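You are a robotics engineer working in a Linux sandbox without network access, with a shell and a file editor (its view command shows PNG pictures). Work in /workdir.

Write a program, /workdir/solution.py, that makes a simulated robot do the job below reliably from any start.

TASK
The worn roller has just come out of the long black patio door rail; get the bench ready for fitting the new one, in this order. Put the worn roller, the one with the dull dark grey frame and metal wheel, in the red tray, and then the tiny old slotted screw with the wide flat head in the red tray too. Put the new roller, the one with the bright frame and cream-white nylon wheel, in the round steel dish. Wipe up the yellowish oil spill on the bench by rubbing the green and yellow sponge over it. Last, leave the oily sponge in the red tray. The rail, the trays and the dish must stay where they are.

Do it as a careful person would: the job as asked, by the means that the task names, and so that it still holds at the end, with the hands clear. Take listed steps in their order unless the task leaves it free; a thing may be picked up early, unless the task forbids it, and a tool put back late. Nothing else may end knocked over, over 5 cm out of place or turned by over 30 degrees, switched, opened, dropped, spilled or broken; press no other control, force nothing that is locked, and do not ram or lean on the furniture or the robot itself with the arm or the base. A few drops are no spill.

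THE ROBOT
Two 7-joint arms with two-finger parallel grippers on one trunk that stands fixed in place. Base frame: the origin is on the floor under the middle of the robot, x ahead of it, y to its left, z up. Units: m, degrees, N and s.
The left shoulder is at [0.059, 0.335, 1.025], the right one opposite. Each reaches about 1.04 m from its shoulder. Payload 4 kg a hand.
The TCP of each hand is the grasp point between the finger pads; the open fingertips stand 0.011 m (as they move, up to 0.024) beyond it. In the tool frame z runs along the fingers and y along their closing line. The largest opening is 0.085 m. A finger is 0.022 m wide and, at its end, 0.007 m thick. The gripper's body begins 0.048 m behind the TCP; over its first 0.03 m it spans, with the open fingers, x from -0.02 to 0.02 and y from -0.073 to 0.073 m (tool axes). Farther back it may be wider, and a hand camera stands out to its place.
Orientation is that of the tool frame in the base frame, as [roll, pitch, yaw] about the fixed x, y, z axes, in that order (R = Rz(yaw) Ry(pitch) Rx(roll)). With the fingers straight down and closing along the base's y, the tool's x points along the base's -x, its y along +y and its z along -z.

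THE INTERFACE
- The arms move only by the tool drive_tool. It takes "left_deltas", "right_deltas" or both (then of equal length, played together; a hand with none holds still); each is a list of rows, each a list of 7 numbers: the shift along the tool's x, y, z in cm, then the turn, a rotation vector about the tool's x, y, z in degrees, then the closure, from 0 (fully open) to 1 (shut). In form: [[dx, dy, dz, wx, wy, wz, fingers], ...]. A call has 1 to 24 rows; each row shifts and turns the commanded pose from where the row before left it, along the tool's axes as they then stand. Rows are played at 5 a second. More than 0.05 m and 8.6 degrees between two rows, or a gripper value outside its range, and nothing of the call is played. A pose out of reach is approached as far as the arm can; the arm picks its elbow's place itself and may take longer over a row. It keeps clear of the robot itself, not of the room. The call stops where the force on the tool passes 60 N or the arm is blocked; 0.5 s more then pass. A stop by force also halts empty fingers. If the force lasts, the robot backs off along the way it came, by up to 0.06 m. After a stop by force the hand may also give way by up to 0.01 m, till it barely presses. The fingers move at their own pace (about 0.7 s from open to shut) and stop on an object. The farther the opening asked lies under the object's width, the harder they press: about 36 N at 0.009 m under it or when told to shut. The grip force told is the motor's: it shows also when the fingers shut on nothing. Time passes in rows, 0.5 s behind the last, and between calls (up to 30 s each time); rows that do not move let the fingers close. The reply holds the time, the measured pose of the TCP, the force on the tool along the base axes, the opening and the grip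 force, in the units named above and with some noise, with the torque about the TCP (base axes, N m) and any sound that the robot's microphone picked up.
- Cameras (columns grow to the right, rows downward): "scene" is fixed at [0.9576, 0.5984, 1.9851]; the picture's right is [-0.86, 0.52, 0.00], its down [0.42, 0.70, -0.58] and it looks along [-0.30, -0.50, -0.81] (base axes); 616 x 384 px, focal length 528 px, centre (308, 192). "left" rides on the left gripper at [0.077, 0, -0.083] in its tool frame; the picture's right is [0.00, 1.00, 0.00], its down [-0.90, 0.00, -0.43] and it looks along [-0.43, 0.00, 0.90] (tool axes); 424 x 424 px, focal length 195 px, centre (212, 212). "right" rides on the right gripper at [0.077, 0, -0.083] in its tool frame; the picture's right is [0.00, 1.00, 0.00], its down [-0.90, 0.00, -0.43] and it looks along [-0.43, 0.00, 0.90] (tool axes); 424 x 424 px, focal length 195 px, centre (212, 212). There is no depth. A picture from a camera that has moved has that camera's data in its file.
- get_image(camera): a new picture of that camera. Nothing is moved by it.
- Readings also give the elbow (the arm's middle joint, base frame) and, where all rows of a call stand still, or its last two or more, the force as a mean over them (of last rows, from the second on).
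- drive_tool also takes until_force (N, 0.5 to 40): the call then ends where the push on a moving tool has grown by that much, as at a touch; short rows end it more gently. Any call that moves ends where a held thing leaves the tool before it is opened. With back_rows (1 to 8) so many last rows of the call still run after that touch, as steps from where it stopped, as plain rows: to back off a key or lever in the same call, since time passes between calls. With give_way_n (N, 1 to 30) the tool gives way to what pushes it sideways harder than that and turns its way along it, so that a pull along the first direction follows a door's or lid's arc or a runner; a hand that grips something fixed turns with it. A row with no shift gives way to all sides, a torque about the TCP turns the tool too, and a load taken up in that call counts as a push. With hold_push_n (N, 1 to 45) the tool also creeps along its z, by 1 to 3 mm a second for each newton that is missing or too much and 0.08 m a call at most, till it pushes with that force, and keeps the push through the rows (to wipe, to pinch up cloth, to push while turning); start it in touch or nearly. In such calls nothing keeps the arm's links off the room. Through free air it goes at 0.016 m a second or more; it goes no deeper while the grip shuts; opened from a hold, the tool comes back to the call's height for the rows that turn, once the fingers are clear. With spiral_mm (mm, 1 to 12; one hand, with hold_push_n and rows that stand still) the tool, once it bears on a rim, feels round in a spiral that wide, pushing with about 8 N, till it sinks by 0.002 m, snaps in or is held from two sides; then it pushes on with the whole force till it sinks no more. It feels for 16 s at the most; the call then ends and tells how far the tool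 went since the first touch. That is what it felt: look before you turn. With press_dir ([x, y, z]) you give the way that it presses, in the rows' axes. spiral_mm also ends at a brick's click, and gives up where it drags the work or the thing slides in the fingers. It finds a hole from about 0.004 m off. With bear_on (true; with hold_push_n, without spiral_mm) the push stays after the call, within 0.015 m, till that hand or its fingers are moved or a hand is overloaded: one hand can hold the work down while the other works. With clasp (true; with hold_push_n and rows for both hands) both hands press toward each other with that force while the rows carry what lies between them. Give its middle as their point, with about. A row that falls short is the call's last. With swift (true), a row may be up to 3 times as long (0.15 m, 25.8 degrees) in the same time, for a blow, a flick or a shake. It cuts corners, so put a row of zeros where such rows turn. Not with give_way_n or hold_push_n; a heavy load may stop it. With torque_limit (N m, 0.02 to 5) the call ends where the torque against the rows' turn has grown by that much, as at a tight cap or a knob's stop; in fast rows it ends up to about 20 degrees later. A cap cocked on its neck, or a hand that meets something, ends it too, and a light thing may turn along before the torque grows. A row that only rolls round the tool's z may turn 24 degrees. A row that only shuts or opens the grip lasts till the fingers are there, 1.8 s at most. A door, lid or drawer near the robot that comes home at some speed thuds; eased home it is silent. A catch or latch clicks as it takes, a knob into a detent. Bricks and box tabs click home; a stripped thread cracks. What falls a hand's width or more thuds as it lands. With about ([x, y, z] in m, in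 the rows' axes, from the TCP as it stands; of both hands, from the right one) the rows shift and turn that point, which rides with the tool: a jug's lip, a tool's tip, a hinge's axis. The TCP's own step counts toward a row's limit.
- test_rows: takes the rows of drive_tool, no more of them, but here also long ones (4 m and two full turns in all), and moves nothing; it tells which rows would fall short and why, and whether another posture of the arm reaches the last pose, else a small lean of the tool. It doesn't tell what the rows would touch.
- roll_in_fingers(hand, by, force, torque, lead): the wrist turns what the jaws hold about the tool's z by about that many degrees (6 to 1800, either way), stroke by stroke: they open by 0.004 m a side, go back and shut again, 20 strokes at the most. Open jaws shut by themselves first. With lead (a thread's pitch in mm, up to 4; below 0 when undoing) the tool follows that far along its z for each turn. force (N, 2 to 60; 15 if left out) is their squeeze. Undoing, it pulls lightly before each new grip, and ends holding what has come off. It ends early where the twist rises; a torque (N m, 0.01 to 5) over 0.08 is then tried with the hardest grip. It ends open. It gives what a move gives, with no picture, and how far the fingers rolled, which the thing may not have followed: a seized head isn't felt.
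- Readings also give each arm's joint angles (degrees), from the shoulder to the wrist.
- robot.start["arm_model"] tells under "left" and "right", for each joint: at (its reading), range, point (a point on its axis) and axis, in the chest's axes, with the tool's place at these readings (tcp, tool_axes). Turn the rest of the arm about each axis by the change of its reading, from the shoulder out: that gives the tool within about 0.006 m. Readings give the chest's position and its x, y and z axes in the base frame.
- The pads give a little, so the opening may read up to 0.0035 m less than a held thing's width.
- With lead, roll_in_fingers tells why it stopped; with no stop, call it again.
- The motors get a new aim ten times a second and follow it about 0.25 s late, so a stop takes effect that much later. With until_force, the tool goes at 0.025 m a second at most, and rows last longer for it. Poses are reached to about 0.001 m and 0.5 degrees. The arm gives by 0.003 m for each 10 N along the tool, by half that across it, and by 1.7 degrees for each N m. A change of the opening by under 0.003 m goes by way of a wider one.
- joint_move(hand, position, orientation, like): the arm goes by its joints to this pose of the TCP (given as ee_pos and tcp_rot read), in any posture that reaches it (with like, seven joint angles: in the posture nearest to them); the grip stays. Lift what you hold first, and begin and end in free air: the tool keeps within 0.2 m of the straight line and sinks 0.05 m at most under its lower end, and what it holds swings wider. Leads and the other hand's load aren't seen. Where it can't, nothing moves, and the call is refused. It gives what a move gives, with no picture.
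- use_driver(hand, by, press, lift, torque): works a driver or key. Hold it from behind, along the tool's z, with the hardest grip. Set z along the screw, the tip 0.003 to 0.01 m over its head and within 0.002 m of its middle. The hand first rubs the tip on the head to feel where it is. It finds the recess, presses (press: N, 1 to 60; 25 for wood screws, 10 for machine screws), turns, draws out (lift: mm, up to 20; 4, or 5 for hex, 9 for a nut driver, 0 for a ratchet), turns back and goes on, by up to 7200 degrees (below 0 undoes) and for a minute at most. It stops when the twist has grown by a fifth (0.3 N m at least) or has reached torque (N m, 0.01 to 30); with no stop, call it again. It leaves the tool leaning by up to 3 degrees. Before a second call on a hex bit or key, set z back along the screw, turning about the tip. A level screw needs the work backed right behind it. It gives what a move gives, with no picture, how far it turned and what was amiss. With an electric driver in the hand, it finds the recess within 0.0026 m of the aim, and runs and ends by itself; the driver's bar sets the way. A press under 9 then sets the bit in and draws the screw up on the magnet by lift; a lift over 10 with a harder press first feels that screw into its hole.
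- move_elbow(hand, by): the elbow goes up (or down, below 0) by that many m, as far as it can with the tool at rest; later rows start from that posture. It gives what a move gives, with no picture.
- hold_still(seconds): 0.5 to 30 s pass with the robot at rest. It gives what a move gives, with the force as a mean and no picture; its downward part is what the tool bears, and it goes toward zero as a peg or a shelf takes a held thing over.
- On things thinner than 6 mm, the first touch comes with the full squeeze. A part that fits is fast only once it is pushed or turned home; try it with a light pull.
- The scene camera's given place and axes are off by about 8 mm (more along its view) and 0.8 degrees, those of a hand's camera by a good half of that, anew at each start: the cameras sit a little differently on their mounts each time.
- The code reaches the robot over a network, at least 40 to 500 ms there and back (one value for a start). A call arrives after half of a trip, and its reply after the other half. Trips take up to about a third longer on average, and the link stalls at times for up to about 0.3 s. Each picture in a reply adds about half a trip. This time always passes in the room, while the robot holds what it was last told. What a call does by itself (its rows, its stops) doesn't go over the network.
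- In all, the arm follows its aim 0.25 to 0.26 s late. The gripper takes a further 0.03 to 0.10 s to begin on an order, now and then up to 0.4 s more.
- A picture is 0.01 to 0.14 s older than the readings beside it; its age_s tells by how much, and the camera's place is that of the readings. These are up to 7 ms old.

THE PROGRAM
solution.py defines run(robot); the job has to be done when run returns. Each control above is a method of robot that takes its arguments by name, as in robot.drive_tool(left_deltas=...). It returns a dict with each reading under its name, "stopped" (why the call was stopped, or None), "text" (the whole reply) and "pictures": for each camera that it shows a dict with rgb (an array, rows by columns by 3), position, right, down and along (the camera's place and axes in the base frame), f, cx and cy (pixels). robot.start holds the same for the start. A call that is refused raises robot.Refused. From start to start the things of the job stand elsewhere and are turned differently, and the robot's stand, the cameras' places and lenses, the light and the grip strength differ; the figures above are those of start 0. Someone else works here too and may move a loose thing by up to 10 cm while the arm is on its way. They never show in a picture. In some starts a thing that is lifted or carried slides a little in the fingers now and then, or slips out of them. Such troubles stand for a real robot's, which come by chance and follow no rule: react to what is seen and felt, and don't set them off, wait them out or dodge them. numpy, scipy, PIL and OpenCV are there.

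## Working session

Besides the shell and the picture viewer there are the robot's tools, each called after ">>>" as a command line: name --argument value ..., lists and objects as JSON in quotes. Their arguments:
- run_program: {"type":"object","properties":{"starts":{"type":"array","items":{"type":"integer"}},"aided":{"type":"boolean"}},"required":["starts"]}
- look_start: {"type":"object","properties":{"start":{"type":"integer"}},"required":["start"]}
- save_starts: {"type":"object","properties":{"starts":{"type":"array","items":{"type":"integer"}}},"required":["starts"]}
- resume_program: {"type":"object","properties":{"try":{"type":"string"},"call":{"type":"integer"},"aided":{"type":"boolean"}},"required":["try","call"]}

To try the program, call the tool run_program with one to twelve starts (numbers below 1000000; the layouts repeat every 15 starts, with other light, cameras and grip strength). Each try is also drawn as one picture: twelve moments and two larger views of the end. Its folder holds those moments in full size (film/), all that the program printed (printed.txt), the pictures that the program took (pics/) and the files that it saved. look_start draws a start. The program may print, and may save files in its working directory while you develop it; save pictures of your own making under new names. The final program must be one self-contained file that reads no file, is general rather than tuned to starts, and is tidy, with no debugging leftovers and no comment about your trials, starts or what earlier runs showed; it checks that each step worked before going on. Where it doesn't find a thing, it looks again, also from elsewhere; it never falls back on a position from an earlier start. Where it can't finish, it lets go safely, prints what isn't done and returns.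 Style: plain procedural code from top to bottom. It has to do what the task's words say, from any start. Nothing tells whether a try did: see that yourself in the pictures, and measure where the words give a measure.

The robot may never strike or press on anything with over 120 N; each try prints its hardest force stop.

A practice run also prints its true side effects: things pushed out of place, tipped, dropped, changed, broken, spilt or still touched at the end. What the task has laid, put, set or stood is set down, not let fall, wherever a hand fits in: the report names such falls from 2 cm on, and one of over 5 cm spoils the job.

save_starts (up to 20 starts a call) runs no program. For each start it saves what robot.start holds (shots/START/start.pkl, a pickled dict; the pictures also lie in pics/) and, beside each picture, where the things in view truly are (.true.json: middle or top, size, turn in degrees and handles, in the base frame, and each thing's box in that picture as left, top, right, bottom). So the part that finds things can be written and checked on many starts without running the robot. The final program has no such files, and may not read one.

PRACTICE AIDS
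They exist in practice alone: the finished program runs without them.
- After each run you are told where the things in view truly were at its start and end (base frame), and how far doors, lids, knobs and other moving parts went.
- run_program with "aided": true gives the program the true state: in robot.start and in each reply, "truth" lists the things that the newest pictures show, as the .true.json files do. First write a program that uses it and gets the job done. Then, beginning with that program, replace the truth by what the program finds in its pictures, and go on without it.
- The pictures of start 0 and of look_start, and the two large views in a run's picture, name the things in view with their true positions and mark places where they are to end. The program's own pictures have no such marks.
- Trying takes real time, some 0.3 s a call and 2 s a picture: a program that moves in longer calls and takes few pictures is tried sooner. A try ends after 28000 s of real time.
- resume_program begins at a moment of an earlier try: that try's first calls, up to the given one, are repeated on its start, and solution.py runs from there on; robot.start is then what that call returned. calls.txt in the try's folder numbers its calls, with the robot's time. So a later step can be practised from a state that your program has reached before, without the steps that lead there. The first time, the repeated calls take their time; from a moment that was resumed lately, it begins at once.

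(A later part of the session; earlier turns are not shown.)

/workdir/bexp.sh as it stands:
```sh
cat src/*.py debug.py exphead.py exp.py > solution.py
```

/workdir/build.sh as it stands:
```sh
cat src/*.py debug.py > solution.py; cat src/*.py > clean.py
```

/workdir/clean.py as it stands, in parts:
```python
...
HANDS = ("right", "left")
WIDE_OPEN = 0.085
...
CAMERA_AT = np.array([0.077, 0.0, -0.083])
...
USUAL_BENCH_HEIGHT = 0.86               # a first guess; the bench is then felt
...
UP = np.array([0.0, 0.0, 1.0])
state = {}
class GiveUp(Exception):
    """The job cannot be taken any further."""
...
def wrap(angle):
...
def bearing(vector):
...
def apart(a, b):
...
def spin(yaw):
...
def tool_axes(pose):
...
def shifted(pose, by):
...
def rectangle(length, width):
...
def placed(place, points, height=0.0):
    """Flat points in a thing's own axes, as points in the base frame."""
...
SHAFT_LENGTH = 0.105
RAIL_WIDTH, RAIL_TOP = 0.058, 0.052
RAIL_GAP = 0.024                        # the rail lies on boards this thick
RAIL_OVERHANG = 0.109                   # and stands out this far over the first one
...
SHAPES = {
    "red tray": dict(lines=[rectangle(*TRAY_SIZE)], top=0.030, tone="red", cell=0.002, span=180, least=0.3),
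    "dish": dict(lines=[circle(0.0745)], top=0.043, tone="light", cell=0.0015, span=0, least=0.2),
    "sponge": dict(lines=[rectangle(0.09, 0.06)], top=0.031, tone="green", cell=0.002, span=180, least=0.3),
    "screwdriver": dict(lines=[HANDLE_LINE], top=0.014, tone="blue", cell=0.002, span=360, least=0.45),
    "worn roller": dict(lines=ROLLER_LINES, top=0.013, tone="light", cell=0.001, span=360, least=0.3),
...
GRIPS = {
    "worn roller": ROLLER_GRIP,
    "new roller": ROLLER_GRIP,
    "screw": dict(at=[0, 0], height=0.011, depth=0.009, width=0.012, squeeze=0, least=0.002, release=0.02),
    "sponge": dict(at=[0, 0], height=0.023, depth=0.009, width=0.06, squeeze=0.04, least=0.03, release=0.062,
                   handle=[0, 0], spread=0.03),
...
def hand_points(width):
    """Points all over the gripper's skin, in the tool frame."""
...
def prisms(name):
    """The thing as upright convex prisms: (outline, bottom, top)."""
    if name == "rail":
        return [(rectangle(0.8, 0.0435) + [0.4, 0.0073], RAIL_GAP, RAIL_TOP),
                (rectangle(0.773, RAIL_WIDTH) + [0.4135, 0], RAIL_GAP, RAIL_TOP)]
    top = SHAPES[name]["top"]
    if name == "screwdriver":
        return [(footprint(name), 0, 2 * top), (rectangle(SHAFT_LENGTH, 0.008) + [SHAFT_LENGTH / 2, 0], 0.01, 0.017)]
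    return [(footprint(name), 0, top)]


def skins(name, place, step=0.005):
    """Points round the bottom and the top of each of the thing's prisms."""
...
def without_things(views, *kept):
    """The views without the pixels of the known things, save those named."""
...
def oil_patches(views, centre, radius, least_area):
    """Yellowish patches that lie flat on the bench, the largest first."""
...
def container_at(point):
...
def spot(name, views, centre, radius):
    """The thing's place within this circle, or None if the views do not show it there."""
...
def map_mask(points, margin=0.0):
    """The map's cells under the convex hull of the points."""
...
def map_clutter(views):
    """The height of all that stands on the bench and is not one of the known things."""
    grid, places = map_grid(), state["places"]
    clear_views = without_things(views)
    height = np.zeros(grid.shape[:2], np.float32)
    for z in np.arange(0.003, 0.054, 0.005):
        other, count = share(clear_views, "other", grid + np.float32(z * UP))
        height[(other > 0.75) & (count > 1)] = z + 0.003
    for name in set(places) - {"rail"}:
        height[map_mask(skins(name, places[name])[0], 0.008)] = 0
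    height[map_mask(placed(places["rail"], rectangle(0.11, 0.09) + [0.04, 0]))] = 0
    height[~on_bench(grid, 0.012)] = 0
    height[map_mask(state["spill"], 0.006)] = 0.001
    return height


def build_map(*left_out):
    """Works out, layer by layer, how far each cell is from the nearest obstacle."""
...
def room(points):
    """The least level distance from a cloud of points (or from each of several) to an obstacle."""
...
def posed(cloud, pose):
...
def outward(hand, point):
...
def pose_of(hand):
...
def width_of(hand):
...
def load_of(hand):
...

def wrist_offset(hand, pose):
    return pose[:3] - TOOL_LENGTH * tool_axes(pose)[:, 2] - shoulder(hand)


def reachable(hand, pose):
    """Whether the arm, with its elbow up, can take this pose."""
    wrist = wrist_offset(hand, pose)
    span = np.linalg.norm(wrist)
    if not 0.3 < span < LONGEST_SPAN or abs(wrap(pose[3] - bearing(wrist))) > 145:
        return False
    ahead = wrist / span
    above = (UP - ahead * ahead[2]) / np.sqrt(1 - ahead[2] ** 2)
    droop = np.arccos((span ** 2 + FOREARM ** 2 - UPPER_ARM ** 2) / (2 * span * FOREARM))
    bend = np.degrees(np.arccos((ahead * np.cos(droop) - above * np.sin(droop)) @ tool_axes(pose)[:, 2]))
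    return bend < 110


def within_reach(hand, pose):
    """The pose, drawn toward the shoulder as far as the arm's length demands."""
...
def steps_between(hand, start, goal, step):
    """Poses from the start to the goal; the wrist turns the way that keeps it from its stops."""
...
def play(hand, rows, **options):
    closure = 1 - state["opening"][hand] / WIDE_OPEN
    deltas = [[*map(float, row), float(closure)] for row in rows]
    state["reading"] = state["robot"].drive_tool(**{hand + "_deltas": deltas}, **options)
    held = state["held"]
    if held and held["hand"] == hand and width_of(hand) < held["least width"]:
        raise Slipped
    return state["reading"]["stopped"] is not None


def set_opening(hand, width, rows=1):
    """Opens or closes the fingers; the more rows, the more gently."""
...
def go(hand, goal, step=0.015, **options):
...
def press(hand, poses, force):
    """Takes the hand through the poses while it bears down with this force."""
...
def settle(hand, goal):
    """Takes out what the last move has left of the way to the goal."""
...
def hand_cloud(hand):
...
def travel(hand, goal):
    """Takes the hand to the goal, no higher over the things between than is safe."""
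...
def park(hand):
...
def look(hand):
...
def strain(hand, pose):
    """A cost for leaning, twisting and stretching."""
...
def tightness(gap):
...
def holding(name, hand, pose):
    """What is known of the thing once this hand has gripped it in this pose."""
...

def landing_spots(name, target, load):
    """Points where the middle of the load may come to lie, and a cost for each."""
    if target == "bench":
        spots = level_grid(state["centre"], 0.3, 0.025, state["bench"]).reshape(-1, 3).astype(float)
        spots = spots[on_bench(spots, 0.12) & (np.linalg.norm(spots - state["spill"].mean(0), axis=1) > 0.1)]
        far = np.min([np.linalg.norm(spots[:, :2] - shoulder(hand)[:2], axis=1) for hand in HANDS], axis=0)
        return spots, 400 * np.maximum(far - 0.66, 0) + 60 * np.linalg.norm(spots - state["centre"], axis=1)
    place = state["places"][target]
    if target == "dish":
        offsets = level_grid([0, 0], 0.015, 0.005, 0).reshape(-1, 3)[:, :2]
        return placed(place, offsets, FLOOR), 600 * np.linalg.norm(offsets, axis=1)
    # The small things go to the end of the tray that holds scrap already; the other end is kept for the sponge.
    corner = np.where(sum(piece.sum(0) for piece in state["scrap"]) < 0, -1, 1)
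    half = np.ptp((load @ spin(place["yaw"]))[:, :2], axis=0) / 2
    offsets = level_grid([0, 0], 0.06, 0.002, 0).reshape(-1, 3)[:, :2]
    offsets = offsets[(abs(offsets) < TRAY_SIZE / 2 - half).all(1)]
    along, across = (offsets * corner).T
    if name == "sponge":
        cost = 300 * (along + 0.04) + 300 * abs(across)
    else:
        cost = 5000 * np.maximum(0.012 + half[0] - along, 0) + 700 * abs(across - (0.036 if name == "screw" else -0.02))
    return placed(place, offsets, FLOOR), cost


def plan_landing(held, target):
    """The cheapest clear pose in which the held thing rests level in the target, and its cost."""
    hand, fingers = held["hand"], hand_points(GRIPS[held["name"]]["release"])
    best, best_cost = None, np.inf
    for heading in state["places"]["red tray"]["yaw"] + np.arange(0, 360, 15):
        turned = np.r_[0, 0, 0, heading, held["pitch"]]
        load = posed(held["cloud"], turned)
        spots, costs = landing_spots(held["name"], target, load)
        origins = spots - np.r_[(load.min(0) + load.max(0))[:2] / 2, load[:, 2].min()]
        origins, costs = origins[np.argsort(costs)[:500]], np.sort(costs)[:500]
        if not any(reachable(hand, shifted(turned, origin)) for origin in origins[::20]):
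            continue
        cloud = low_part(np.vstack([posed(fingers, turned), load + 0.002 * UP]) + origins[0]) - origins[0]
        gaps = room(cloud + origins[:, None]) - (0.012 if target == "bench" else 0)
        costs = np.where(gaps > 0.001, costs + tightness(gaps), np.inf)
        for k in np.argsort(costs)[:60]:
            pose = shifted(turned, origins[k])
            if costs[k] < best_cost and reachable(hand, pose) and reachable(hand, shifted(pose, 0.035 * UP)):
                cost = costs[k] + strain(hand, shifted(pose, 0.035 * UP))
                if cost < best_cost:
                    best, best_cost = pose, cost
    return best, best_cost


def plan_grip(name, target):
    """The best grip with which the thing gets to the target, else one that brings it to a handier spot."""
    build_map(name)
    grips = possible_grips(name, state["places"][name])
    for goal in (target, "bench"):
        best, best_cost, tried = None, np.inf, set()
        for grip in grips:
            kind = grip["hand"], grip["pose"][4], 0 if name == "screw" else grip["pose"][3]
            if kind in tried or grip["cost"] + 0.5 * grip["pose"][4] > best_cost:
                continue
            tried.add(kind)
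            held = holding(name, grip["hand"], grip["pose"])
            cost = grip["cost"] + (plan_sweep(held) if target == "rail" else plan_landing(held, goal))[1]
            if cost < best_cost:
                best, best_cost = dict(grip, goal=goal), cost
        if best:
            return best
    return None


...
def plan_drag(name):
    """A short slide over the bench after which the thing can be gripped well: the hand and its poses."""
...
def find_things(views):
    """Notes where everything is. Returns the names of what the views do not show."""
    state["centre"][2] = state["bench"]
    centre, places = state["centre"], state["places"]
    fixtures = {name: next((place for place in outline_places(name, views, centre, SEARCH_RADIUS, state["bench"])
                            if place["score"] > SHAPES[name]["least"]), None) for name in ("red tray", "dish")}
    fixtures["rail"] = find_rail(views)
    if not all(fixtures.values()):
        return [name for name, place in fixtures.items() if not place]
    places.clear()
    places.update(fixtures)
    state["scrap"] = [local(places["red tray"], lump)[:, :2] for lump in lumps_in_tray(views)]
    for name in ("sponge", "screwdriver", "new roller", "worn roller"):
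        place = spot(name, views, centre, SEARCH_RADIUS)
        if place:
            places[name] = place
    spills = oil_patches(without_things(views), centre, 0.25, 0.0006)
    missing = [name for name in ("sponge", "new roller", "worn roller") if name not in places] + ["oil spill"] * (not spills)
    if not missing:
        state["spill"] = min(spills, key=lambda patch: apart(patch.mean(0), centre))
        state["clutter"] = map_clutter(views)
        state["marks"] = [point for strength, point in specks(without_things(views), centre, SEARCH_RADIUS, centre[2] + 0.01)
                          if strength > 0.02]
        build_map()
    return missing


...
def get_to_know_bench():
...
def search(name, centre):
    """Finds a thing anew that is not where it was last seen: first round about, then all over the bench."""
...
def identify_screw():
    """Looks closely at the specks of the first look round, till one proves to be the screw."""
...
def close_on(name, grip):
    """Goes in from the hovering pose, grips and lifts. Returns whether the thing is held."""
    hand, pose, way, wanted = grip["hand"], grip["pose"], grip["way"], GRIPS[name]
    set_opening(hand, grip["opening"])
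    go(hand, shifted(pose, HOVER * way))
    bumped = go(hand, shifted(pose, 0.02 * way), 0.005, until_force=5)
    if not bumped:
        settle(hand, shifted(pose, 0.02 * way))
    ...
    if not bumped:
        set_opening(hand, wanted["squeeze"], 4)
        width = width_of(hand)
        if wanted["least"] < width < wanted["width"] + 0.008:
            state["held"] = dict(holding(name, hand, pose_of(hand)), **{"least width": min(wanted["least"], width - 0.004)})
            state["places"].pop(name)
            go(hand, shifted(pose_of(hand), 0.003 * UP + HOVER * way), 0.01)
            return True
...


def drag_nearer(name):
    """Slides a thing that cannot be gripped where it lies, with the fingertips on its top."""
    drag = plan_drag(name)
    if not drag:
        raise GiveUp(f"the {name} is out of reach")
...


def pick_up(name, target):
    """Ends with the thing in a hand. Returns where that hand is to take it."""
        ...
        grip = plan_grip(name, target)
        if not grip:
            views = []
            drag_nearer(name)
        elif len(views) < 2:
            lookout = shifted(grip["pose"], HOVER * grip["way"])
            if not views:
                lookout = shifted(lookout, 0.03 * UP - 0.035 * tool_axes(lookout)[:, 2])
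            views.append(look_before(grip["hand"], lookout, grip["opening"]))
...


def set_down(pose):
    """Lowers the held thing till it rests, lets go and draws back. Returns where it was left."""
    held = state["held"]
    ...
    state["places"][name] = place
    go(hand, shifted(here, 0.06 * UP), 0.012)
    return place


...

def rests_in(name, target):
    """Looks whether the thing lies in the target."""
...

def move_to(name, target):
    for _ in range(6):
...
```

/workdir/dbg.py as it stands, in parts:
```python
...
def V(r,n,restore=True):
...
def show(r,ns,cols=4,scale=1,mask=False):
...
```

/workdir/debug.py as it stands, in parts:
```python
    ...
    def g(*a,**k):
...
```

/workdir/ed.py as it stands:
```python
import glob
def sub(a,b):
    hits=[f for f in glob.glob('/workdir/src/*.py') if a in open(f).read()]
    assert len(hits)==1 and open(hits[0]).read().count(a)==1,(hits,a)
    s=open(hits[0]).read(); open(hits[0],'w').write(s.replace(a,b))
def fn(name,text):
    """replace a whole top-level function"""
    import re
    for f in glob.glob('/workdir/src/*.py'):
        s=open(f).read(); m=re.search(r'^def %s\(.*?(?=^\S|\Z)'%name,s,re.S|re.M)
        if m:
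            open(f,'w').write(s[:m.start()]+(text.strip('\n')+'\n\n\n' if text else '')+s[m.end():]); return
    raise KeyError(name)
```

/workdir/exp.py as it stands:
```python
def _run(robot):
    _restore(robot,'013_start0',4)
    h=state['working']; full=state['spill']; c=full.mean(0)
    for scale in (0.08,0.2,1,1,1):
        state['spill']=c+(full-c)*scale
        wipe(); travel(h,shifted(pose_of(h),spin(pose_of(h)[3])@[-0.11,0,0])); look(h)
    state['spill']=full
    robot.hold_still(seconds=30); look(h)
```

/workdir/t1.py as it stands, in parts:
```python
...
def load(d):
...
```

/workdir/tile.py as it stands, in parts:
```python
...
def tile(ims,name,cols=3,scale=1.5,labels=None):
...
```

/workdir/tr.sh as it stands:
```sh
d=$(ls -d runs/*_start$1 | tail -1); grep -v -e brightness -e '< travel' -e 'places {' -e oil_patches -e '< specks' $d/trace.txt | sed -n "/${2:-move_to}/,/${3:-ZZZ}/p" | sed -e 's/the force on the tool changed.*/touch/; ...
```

View /workdir/v/o1.png

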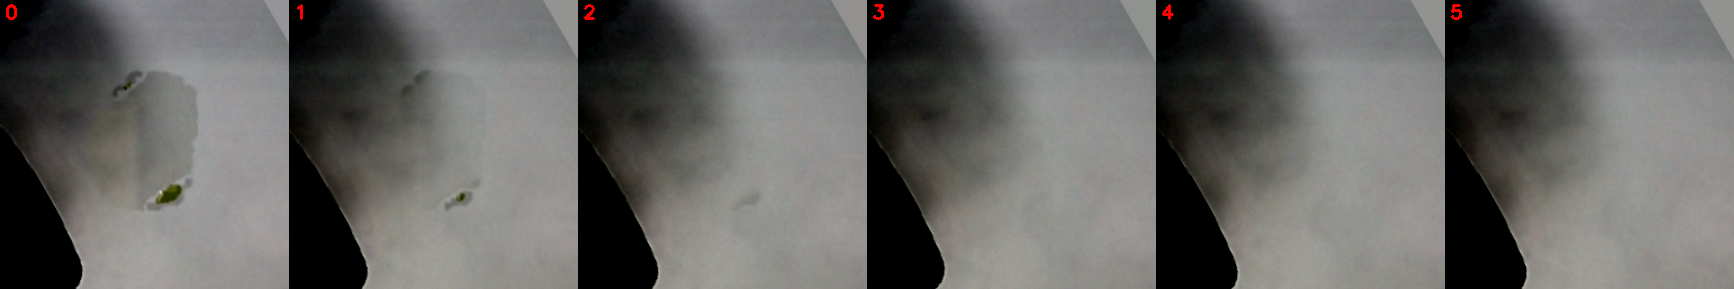

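```bash
cd /workdir && python - <<'E'
from ed import *
sub('''    if held and held["hand"] == hand and width_of(hand) < held["least width"]:
        raise Slipped
''','''    if held and held["hand"] == hand and not grips_something(hand, held["name"]):
        raise Slipped
''')
sub('''def wrist_offset(''','''def grips_something(hand, name):
    return width_of(hand) > GRIPS[name]["least"] and state["reading"][hand + "_grasp_force"] > 1.2


def wrist_offset(''')
sub('''        width = width_of(hand)
        if wanted["least"] < width < wanted["width"] + 0.008:
            state["held"] = dict(holding(name, hand, pose_of(hand)), **{"least width": min(wanted["least"], width - 0.004)})
''','''        if grips_something(hand, name) and width_of(hand) < wanted["width"] + 0.008:
            state["held"] = holding(name, hand, pose_of(hand))
''')
sub('''def landing_spots(''','''def carrying_pose(held, point, goal, yaw, dip=0.0):
    """The pose that has this point of the held thing at the goal, with the thing's x turned and dipping so."""
    pose = np.r_[0, 0, 0, yaw - held["turn"], held["pitch"]]
    in_tool = held["foot"] + spin(yaw) @ point @ tool_axes(pose)
    pose[4] -= dip * np.cos(np.radians(held["turn"]))
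    return shifted(pose, goal - tool_axes(pose) @ in_tool)


def landing_spots(''')
sub('''    best, best_cost = None, np.inf
    for heading in state["places"]["red tray"]''','''    if target == "home":
        pose = carrying_pose(held, np.zeros(3), state["home"]["at"], state["home"]["yaw"])
        return (pose, strain(hand, pose)) if apart(pose, within_reach(hand, pose)) < 0.01 else (None, np.inf)
    best, best_cost = None, np.inf
    for heading in state["places"]["red tray"]''')
sub('''(plan_sweep(held) if target == "rail" else''','''(plan_sweep(held) if goal == "rail" else''')
sub('''def plan_grip(''','''def plan_sweep(held):
    """Poses that slip the screwdriver's shaft under the rail next to the board and sweep it out past the end."""
    hand, rail = held["hand"], state["places"]["rail"]
    cloud = np.vstack([hand_points(GRIPS["screwdriver"]["width"]), held["cloud"]])
    deep, beyond = RAIL_OVERHANG - 0.013, -RAIL_WIDTH / 2 - 0.015
    for out, slant in ((0.035, 28), (0.03, 15), (0.02, 5)):
        stations = [(deep, RAIL_WIDTH / 2 + 0.02, 0), (deep, beyond, 0), (deep - 0.03, beyond, 10),
                    (0, beyond + 0.005, 0.7 * slant), (-out, beyond, slant)]
        poses = [carrying_pose(held, [SHAFT_LENGTH, 0, 0.0135], placed(rail, [along, across], 0.0045)[0],
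                               rail["yaw"] - 90 + trail, 6.0) for along, across, trail in stations]
        if all(reachable(hand, pose) and room(posed(cloud, pose) + 0.002 * UP) > 0.003 for pose in poses):
            return poses, max(strain(hand, pose) for pose in poses) - slant
    return None, np.inf


def plan_grip(''')
sub('''        if not grip:
            views = []
            drag_nearer(name)
''','''        if not grip:
            views = []
            if name == "screw":
                sweep_under_rail()
            else:
                drag_nearer(name)
''')
sub('''    drag = plan_drag(name)
''','''    drag = "handle" in GRIPS[name] and plan_drag(name)
''')
s=open('src/7_task.py').read()
s=s[:s.index('def move_to')]+'''def recover():
    """After a slip: lifts the empty hand clear and finds where the thing has gone."""
    held, state["held"] = state["held"], None
    hand, name = held["hand"], held["name"]
    print(f"The {name} slipped out of the fingers.")
    here = pose_of(hand)
    go(hand, shifted(here, 0.05 * UP))
    set_opening(hand, WIDE_OPEN)
    state["places"][name] = search(name, posed(held["foot"], here))


def move_to(name, target):
    for _ in range(7):
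        try:
            deliver(target if state["held"] else pick_up(name, target))
            look_after(name)
        except Slipped:
            recover()
        if lies_in(name, target):
            return
    raise GiveUp(f"the {name} did not get to its place")


# ---------------------------------------------------------------- the job

def sweep_under_rail():
    """Borrows the screwdriver to sweep out the gap under the rail, where no finger fits, and finds the screw."""
    if "screwdriver" not in state["places"] or state["sweeps"] >= 3:
        raise GiveUp("the screw cannot be got at")
    state["sweeps"] += 1
    state.setdefault("home", state["places"]["screwdriver"])
    state["places"].pop("screw", None)
    for _ in range(5):
        try:
            goal = pick_up("screwdriver", "rail")
            build_map()
            hand, poses = state["held"]["hand"], plan_sweep(state["held"])[0]
            if goal == "rail" and poses:
                sweep(hand, poses)
                break
            deliver("bench")
        except Slipped:
            recover()
    move_to("screwdriver", "home")
    end = state["places"]["rail"]["at"]
    state["marks"] = [mark for mark in state["marks"] if apart(mark, end) > 0.12]
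    state["places"]["screw"] = search("screw", placed(state["places"]["rail"], [-0.06, 0])[0])


def sweep(hand, poses):
    travel(hand, shifted(poses[0], 0.06 * UP))
    go(hand, shifted(poses[0], 0.008 * UP), 0.008)
    settle(hand, poses[0])
    for k, pose in enumerate(poses[1:]):
        if go(hand, pose, 0.004, until_force=4):
            for back in poses[k::-1]:
                go(hand, back, 0.004)
            break
    here = pose_of(hand)
    go(hand, shifted(here, spin(here[3] + state["held"]["turn"]) @ [-0.01, 0, 0.06]), 0.008)


def put_screw_away():
    if not identify_screw():
        sweep_under_rail()
    move_to("screw", "red tray")


def rub(patch):
    """Rubs the held sponge to and fro over the patch, coming from its end."""
    held = state["held"]
    hand = held["hand"]
    build_map()
    (x, y), size, yaw = cv2.minAreaRect(patch[:, :2].astype(np.float32))
    strokes = np.array([[1.3, 0], [-1, 0], [-1, 1], [1, 1], [1, -1], [-1, -1], [-1, 0], [1, 0], [-1, 0], [0, 0]])
    best, best_cost = None, np.inf
    for scale, end, heading in product((1, 0.7, 0.4), (0, 180), range(0, 360, 15)):
        area = dict(at=np.array([x, y, state["bench"]]), yaw=yaw + 90 * (size[1] > size[0]) + end, side=1)
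        corners = placed(area, strokes * scale * [max(size) / 2 + 0.012, min(size) / 3])
        poses = [carrying_pose(held, np.zeros(3), corner, heading) for corner in corners]
        if all(reachable(hand, pose) for pose in poses):
            gap = min(room(posed(hand_cloud(hand), pose) + 0.003 * UP) for pose in poses)
            cost = max(strain(hand, pose) for pose in poses) + 3 * tightness(gap - 0.005) - 60 * scale
            if cost < best_cost:
                best, best_cost = poses, cost
    if not best:
        return False
    travel(hand, shifted(best[0], 0.02 * UP))
    go(hand, shifted(best[0], -0.008 * UP), 0.003, until_force=4)
    sunk = (pose_of(hand)[2] - best[0][2]) * UP
    press(hand, [shifted(pose, sunk) for a, b in zip(best, best[1:]) for pose in steps_between(hand, a, b, 0.012)], 6)
    go(hand, shifted(pose_of(hand), 0.05 * UP))
    return True


def oil_left():
    """The points of the spill that still show oil."""
    spill = state["spill"]
    view = look_past_load(spill.mean(0))
    drops = oil_patches(without_things([view]), spill.mean(0), 0.08, 0.00002)
    drops = [drop for drop in drops if min(apart(drop.mean(0), point) for point in spill) < 0.012]
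    return np.vstack(drops + [np.zeros((0, 3))])


def wipe_spill():
    patch = state["spill"]
    for _ in range(8):
        try:
            if not state["held"]:
                pick_up("sponge", "red tray")
            if not rub(patch):
                deliver("bench")
                continue
            patch = oil_left()
            if not len(patch):
                return
        except Slipped:
            recover()
    raise GiveUp("some oil will not come off")


def finish():
    """Sets down whatever is still held and takes the hands clear."""
    try:
        if state["held"]:
            deliver("home" if state["held"]["name"] == "screwdriver" else "bench")
    except (GiveUp, Slipped):
        state["held"] = None
    if state["working"]:
        park(state["working"])


def run(robot):
    state.clear()
    state.update(robot=robot, reading=robot.start, mount={}, bench=USUAL_BENCH_HEIGHT, places={}, map=None, held=None,
                 working=None, opening=dict.fromkeys(HANDS, WIDE_OPEN), marks=[], scrap=[], sweeps=0)
    to_do = ["worn roller into the red tray", "screw into the red tray", "new roller into the dish",
             "wiping up the oil", "sponge into the red tray"]
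    try:
        get_to_know_bench()
        move_to("worn roller", "red tray")
        to_do.pop(0)
        put_screw_away()
        to_do.pop(0)
        move_to("new roller", "dish")
        to_do.pop(0)
        wipe_spill()
        to_do.pop(0)
        move_to("sponge", "red tray")
        print("The job is done.")
    except (GiveUp, robot.Refused) as reason:
        print(f"Stopped: {reason}. Not done: {'; '.join(to_do)}.")
    finish()
'''
open('src/7_task.py','w').write(s)
fn('rests_in','''
def look_after(name):
    """Looks where the thing lies that was just let go."""
    hand, left_at = state["working"], state["places"][name]["at"]
    set_opening(hand, WIDE_OPEN)
    state["places"][name] = spot(name, [look(hand)], left_at, 0.035) or search(name, left_at)


def lies_in(name, target):
    place = state["places"][name]
    if target == "home":
        return apart(place["at"], state["home"]["at"]) < 0.03 and abs(wrap(place["yaw"] - state["home"]["yaw"])) < 18
    return container_at(place["at"]) == target
''')
fn('deliver','''
def look_past_load(point):
    """A picture of the point, taken so that the held thing does not hide it."""
    hand = state["held"]["hand"]
    pose = pose_of(hand)
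    pose[2] += state["bench"] + 0.075 - posed(load_of(hand), pose)[:, 2].min()
    pose[3] = outward(hand, point) + np.clip(wrap(pose[3] - outward(hand, point)), -60, 60)
    eye = posed(CAMERA_AT, pose)
    ahead = (eye[2] - point[2]) * np.tan(np.radians(0.8 * pose[4]))
    travel(hand, shifted(pose, (point - eye - spin(pose[3]) @ [ahead, 0, 0]) * [1, 1, 0]))
    return look(hand)


def check_container(name):
    """Looks whether the tray or the dish still stands where it did, and notes it if not."""
    places = state["places"]
    known = places[name]
    seen = spot(name, [look_past_load(known["at"] + 0.03 * UP)], known["at"], 0.12)
    if seen and seen["score"] > SHAPES[name]["least"] + 0.1 and apart(seen["at"], known["at"]) > 0.004:
        for other in [other for other in GRIPS if other in places and container_at(places[other]["at"]) == name]:
            places[other] = dict(places[other], at=places[other]["at"] + seen["at"] - known["at"])
        places[name] = dict(seen, yaw=known["yaw"] + wrap(2 * (seen["yaw"] - known["yaw"])) / 2)


def deliver(target):
    """Sets the held thing down in the target or, if this grip does not allow that, at a handy spot of the bench."""
    build_map()
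    if target in ("red tray", "dish"):
        check_container(target)
        build_map()
    for goal in (target, "bench"):
        pose = plan_landing(state["held"], goal)[0]
        if pose is not None:
            return set_down(pose)
    raise GiveUp(f"there is no room for the {state['held']['name']}")
''')
sub('''lets go and draws back. Returns where it was left."""''','''lets go and draws back."""''')
sub('''    go(hand, shifted(here, 0.06 * UP), 0.012)
    return place
''','''    go(hand, shifted(here, 0.06 * UP), 0.012)
''')
E
sed -i 's/rests_in/look_after/' debug.py; sh build.sh
python - <<'E'
from dbg import *
v=V('010_start0',24); t=time.time(); g=plan_grip('screwdriver','rail'); print(g,time.time()-t); print(np.array(plan_sweep(holding('screwdriver',g['hand'],g['pose']))[0]))
E
```

```text
{'hand': 'right', 'pose': array([  0.8474,  -0.201 ,   0.889 , 352.809 ,  24.    ]), 'opening': 0.056, 'way': array([-0.4035,  0.0509,  0.9135]), 'cost': np.float64(17.21085143337147), 'goal': 'bench'} 1.6145670413970947
None
```

```bash
cd /workdir && python - <<'E'
from dbg import *
v=V('010_start0',24); g=plan_grip('screwdriver','rail'); held=holding('screwdriver',g['hand'],g['pose'])
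hand, rail = held["hand"], state["places"]["rail"]
deep, beyond = RAIL_OVERHANG - 0.013, -RAIL_WIDTH / 2 - 0.015
out,slant=0.035,28
for along,across,trail in [(deep, RAIL_WIDTH / 2 + 0.02, 0), (deep, beyond, 0), (deep - 0.03, beyond, 10),(0, beyond + 0.005, 0.7 * slant), (-out, beyond, slant)]:
    p=carrying_pose(held, [SHAFT_LENGTH, 0, 0.0135], placed(rail, [along, across], 0.0045)[0],rail["yaw"] - 90 + trail, 6.0)
    w=wrist_offset(hand,p); print(p,reachable(hand,p),np.linalg.norm(w),wrap(p[3]-bearing(w)),room(posed(hand_points(0.028),p)+0.002*UP),room(posed(held['cloud'],p)+0.002*UP),posed(held['cloud'],p)[:,2].min(),posed(hand_points(0.028),p)[:,2].min())
build_map()
tile([(state['clutter']*4000).T[::-1,::-1],((state['map']==0).sum(0)*8.).T[::-1,::-1]],'o1',2,1.4)
E
```

```text
[  0.3297   0.1954   0.8959 179.8104  30.    ] True 0.6934829619859648 128.55927364421018 0.105544195 0.0 0.8607023926109115 0.8697185961108941
[  0.4227   0.195    0.8959 179.8104  30.    ] False 0.7538790669769376 134.19198185343953 0.016 0.0 0.8607023926109115 0.8697185961108941
[  0.4248   0.1389   0.8959 189.8104  30.    ] False 0.7334859041451747 145.813360210584 0.030368997 0.026 0.8607023926109115 0.8697185961108941
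[  0.4259   0.0485   0.8959 199.4104  30.    ] False 0.6865535801060004 159.1018347213003 0.057150394 0.041999996 0.8607023926109115 0.8697185961108941
[  0.4397  -0.0068   0.8959 207.8104  30.    ] False 0.6688384739460617 170.06820291432615 0.036356594 0.05991939 0.8607023926109115 0.8697185961108941
```

View /workdir/v/o1.png

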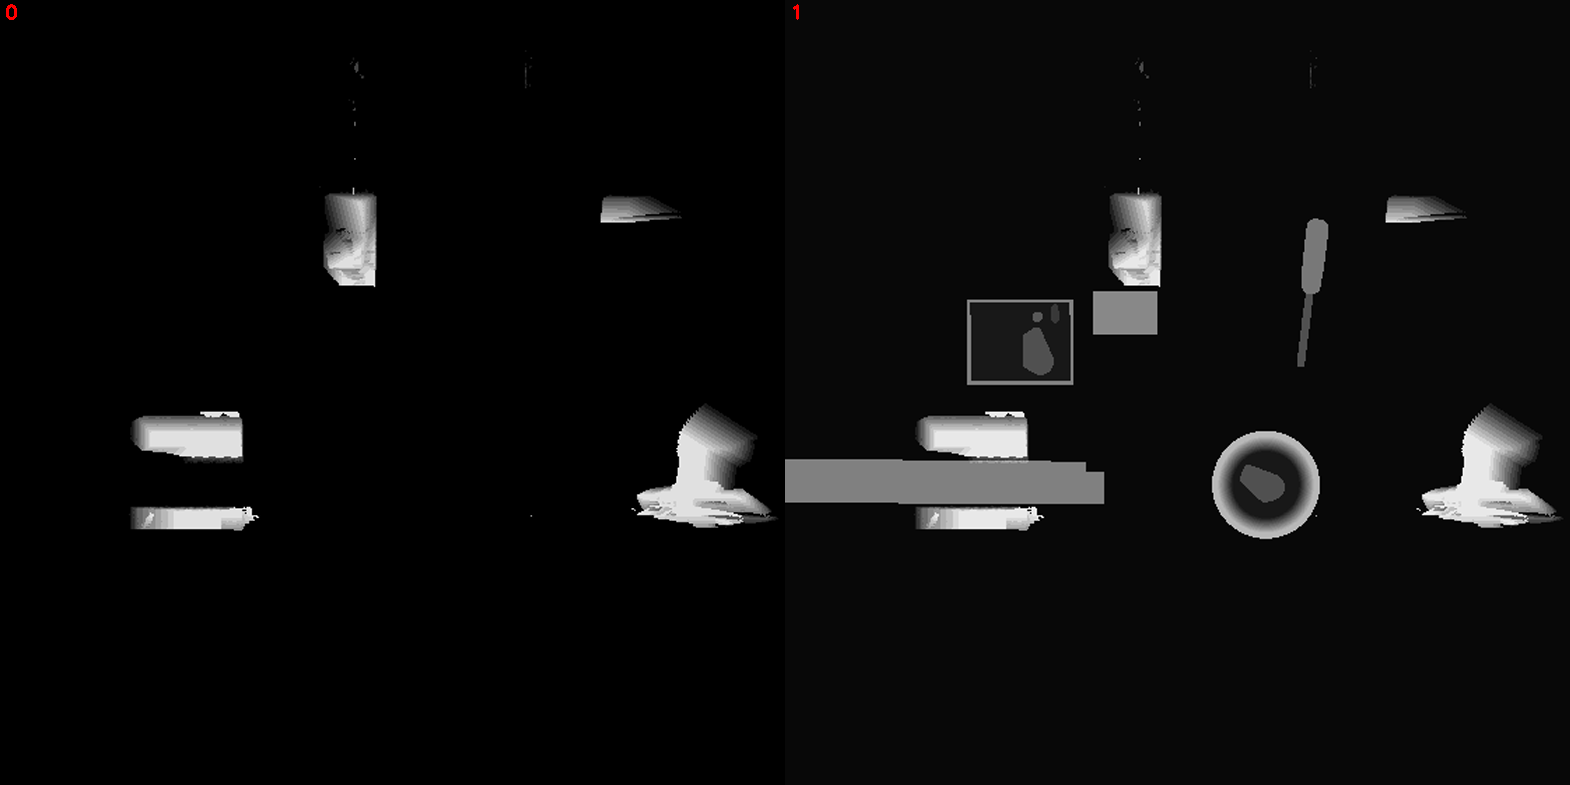

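```bash
cd /workdir && python - <<'E'
import pickle
L=pickle.load(open('runs/008_start6/log.pkl','rb'))
print({x['name']:(x['centre'],x.get('size')) for p in L for x in p['truth'] if 'blue' in x['name'] or 'offcut' in x['name']})
from ed import *
sub('''                (rectangle(0.773, RAIL_WIDTH) + [0.4135, 0], RAIL_GAP, RAIL_TOP)]
''','''                (rectangle(0.773, RAIL_WIDTH) + [0.4135, 0], RAIL_GAP, RAIL_TOP)]
    if name == "board":
        return [(rectangle(0.15, 0.165), 0, RAIL_GAP)]
''')
sub('''    places.update(fixtures)
''','''    places.update(fixtures)
    places["board"] = dict(places["rail"], at=placed(places["rail"], [RAIL_OVERHANG + 0.075, -0.009])[0])
''')
sub('''    "dish": dict(''','''    "blue tray": dict(lines=[rectangle(0.11, 0.075)], top=0.016, tone="blue", cell=0.002, span=180, least=0.3),
    "dish": dict(''')
sub('''for name in ("sponge", "screwdriver", "new''','''for name in ("blue tray", "sponge", "screwdriver", "new''')
sub("bearing(wrist))) > 145","bearing(wrist))) > 158")
sub('''        height[map_mask(skins(name, places[name])[0], 0.008)] = 0''','''        height[map_mask(skins(name, places[name])[0], 0.02 if name == "board" else 0.008)] = 0''')
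sub("height[(other > 0.75) & (count > 1)]","height[(other > (0.4 if z < 0.01 else 0.75)) & (count > 1)]")
E
sh build.sh
```

```text
{'deck board offcut': ([0.488, 0.284, 0.872], [0.15, 0.165, 0.024]), 'blue parts tray': ([0.835, 0.055, 0.868], [0.11, 0.075, 0.016])}
```

>>> run_program --starts '[13,14]' --aided true

```text
start 13: the program ran to its end; ended at 393 s after 203 calls; force stops 0; side effects: sponge was laid on the spill, not wiped over it; picture: runs/015_start13/film.png
truly, at the start (base frame, m): worn door roller middle [0.468, 0.083, 0.918], turned -70.0 degrees; red scrap tray middle [0.68, 0.17, 0.875], turned -90.0 degrees; new nylon roller middle [0.766, -0.104, 0.867], turned 102.0 degrees; parts dish middle [0.482, -0.257, 0.882], turned -159.0 degrees; sponge middle [0.83, 0.163, 0.876]; worn wheel at the rail's vice end middle [0.452, 0.099, 0.918], turned to 0.0 degrees (shut 0.0, open 360.0); deck board offcut middle [0.488, 0.234, 0.872], turned -90.0 degrees; driver chuck middle [0.453, -0.429, 0.885], turned to -0.0 degrees (shut 0.0, open 360.0); torque collar middle [0.451, -0.456, 0.885], turned to 80.0 degrees (shut 0.0, open 240.0); driver trigger middle [0.489, -0.494, 0.885], slid to -0.0 (shut 0.0, open 0.008); direction switch middle [0.419, -0.506, 0.885], slid to 0.014 (shut 0.0, open 0.014); cordless driver middle [0.499, -0.52, 0.885], turned 86.0 degrees; orange front battery latch middle [0.593, -0.498, 0.885], turned to -0.0 degrees (shut 0.0, open 7.0); nylon roller wheel middle [0.78, -0.123, 0.867], turned to -0.0 degrees (shut 0.0, open 360.0)
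truly, at the end (base frame, m): worn door roller middle [0.681, 0.128, 0.871], turned -46.0 degrees; red scrap tray middle [0.68, 0.17, 0.875], turned -90.0 degrees; new nylon roller middle [0.766, -0.104, 0.867], turned 102.0 degrees; parts dish middle [0.482, -0.257, 0.882], turned -159.0 degrees; sponge middle [0.83, 0.163, 0.876]; direction switch middle [0.419, -0.506, 0.885], slid to 0.014 (shut 0.0, open 0.014); torque collar middle [0.451, -0.456, 0.885], turned to 80.0 degrees (shut 0.0, open 240.0); driver chuck middle [0.453, -0.429, 0.885], turned to -0.0 degrees (shut 0.0, open 360.0); patio door rail middle [0.479, 0.47, 0.898], turned -90.0 degrees; cordless driver middle [0.499, -0.52, 0.885], turned 86.0 degrees; driver trigger middle [0.489, -0.494, 0.885], slid to -0.0 (shut 0.0, open 0.008); orange front battery latch middle [0.593, -0.498, 0.885], turned to -0.0 degrees (shut 0.0, open 7.0); orange-latched battery middle [0.583, -0.526, 0.885], turned 86.0 degrees; deck board offcut middle [0.488, 0.234, 0.872], turned -90.0 degrees
truly, parts that move: worn wheel at the rail's vice end turns from 0 (shut) to 360 (open) degrees: 0 at the start, 0 to 1.8 on the way, 1.7 at the end; driver chuck turns from 0 (shut) to 360 (open) degrees: -0 at the start, -0 to -0 on the way, -0 at the end; torque collar turns from 0 (shut) to 240 (open) degrees: 80 at the start, 80 to 80 on the way, 80 at the end; driver trigger slides from 0 (shut) to 8 (open) mm: -0 at the start, -0 to -0 on the way, -0 at the end; direction switch slides from 0 (shut) to 14 (open) mm: 14 at the start, 14 to 14 on the way, 14 at the end; orange front battery latch turns from 0 (shut) to 7 (open) degrees: -0 at the start, -0 to -0 on the way, -0 at the end; nylon roller wheel turns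 from 0 (shut) to 360 (open) degrees: -0 at the start, -0 to -0 on the way, -0 at the end; pliers handle turns from 0 (shut) to 26 (open) degrees: 11 at the start, 11 to 11 on the way, 11 at the end
Stopped: the screw is nowhere to be seen. Not done: screw into the red tray; new roller into the dish; wiping up the oil; sponge into the red tray.

start 14: the program ran to its end; ended at 484 s after 206 calls; force stops 0; side effects: sponge was laid on the spill, not wiped over it; picture: runs/015_start14/film.png
truly, at the start (base frame, m): worn door roller middle [0.568, 0.133, 0.918], turned -70.0 degrees; red scrap tray middle [0.78, 0.22, 0.875], turned -90.0 degrees; old slotted screw middle [0.517, 0.036, 0.868], turned 93.0 degrees; new nylon roller middle [0.993, -0.087, 0.867], turned 128.0 degrees; parts dish middle [0.576, -0.211, 0.882], turned -73.0 degrees; sponge middle [0.82, 0.07, 0.876]; worn wheel at the rail's vice end middle [0.552, 0.149, 0.918], turned to 0.0 degrees (shut 0.0, open 360.0); deck board offcut middle [0.588, 0.284, 0.872], turned -90.0 degrees; patio door rail middle [0.579, 0.52, 0.898], turned -90.0 degrees; driver chuck middle [0.553, -0.379, 0.885], turned to -0.0 degrees (shut 0.0, open 360.0)
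truly, at the end (base frame, m): worn door roller middle [0.779, 0.179, 0.871], turned -46.0 degrees; red scrap tray middle [0.78, 0.22, 0.875], turned -90.0 degrees; old slotted screw middle [0.517, 0.036, 0.868], turned 93.0 degrees; new nylon roller middle [0.993, -0.087, 0.867], turned 128.0 degrees; parts dish middle [0.576, -0.211, 0.882], turned -73.0 degrees; sponge middle [0.82, 0.07, 0.876]; direction switch middle [0.519, -0.456, 0.885], slid to 0.014 (shut 0.0, open 0.014); torque collar middle [0.551, -0.406, 0.885], turned to 80.0 degrees (shut 0.0, open 240.0); driver chuck middle [0.553, -0.379, 0.885], turned to -0.0 degrees (shut 0.0, open 360.0); patio door rail middle [0.579, 0.52, 0.898], turned -90.0 degrees; cordless driver middle [0.599, -0.47, 0.885], turned 86.0 degrees; driver trigger middle [0.589, -0.444, 0.885], slid to -0.0 (shut 0.0, open 0.008); deck board offcut middle [0.588, 0.284, 0.872], turned -90.0 degrees; orange-latched battery middle [0.683, -0.476, 0.885], turned 86.0 degrees; orange front battery latch middle [0.693, -0.448, 0.885], turned to -0.0 degrees (shut 0.0, open 7.0)
truly, parts that move: worn wheel at the rail's vice end turns from 0 (shut) to 360 (open) degrees: 0 at the start, 0 to 2 on the way, 1.9 at the end; driver chuck turns from 0 (shut) to 360 (open) degrees: -0 at the start, -0 to -0 on the way, -0 at the end; direction switch slides from 0 (shut) to 14 (open) mm: 14 at the start, 14 to 14 on the way, 14 at the end; torque collar turns from 0 (shut) to 240 (open) degrees: 80 at the start, 80 to 80 on the way, 80 at the end; driver trigger slides from 0 (shut) to 8 (open) mm: -0 at the start, -0 to -0 on the way, -0 at the end; orange front battery latch turns from 0 (shut) to 7 (open) degrees: -0 at the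 start, -0 to -0 on the way, -0 at the end; nylon roller wheel turns from 0 (shut) to 360 (open) degrees: -0 at the start, -0 to -0 on the way, -0 at the end; pliers handle turns from 0 (shut) to 26 (open) degrees: 11 at the start, 11 to 11 on the way, 11 at the end
Stopped: the screw is nowhere to be seen. Not done: screw into the red tray; new roller into the dish; wiping up the oil; sponge into the red tray.
```

```bash
cd /workdir && ls && wc -l src/* && cat build.sh tr.sh dbg.py ed.py
```

```text
bexp.sh
build.sh
cal.py
clean.py
col.py
collect.py
dbg.py
debug.py
ed.py
exp.py
exphead.py
mont.py
o1.py
o2.py
o3.py
ortho.py
pics
rect.py
runs
shots
solution.py
src
start0
t1.py
t2.py
t3.py
t4.py
tile.py
tr.sh
v
  219 src/1_head.py
  372 src/2_vision.py
   75 src/3_map.py
  173 src/4_motion.py
  183 src/5_plan.py
  172 src/6_look.py
  288 src/7_task.py
 1482 total
cat src/*.py debug.py > solution.py; cat src/*.py > clean.py
d=$(ls -d runs/*_start$1 | tail -1); grep -v -e brightness -e '< travel' -e 'places {' -e oil_patches -e '< specks' $d/trace.txt | sed -n "/${2:-move_to}/,/${3:-ZZZ}/p" | sed -e 's/the force on the tool changed.*/touch/; s/  */ /g; s/until_force/uf/; s/ drive//; s/stopped in//; s/(\w* hand)//; s/side=1 //' | cut -c1-170
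import pickle,glob,sys,time
from clean import *
import clean
from tile import tile
np.set_printoptions(precision=4,suppress=True,linewidth=200)
def rundir(r): return sorted(glob.glob(f'/workdir/runs/{r}' if '_' in str(r) else f'/workdir/runs/*_start{r}'))[-1]
_C={}
def D(r):
    if r not in _C: _C.clear(); _C[r]=pickle.load(open(rundir(r)+'/dbg.pkl','rb'))
    return _C[r]
def V(r,n,restore=True):
    d=D(r); p=d['pics'][n]
    if restore:
        state.update(d['state']); m=state['mount']; state.update(pickle.loads(p['state'])); state['mount']=m; state['reading']=p['reading']; state['map']=None
    return make_view(p['cam'],p,p.get('width',0.085),p.get('load',np.zeros((0,3))))
def show(r,ns,cols=4,scale=1,mask=False):
    ims=[]
    for n in ns:
        v=V(r,n); im=v['picture']['rgb'].copy()
        if mask: im[cv2.morphologyEx(v['free'],cv2.MORPH_GRADIENT,np.ones((2,2)))>0]=(0,255,0)
        ims.append(im)
    tile(ims,'o1',cols,scale,list(ns))
if __name__=='__main__':
    ns=[int(x) for x in sys.argv[2:]]; show(sys.argv[1],ns,min(4,len(ns)),1 if len(ns)<=8 else 0.8,True)
import glob
def sub(a,b):
    hits=[f for f in glob.glob('/workdir/src/*.py') if a in open(f).read()]
    assert len(hits)==1 and open(hits[0]).read().count(a)==1,(hits,a)
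    s=open(hits[0]).read(); open(hits[0],'w').write(s.replace(a,b))
def fn(name,text):
    """replace a whole top-level function"""
    import re
    for f in glob.glob('/workdir/src/*.py'):
        s=open(f).read(); m=re.search(r'^def %s\(.*?(?=^\S|\Z)'%name,s,re.S|re.M)
        if m:
            open(f,'w').write(s[:m.start()]+(text.strip('\n')+'\n\n\n' if text else '')+s[m.end():]); return
    raise KeyError(name)
```

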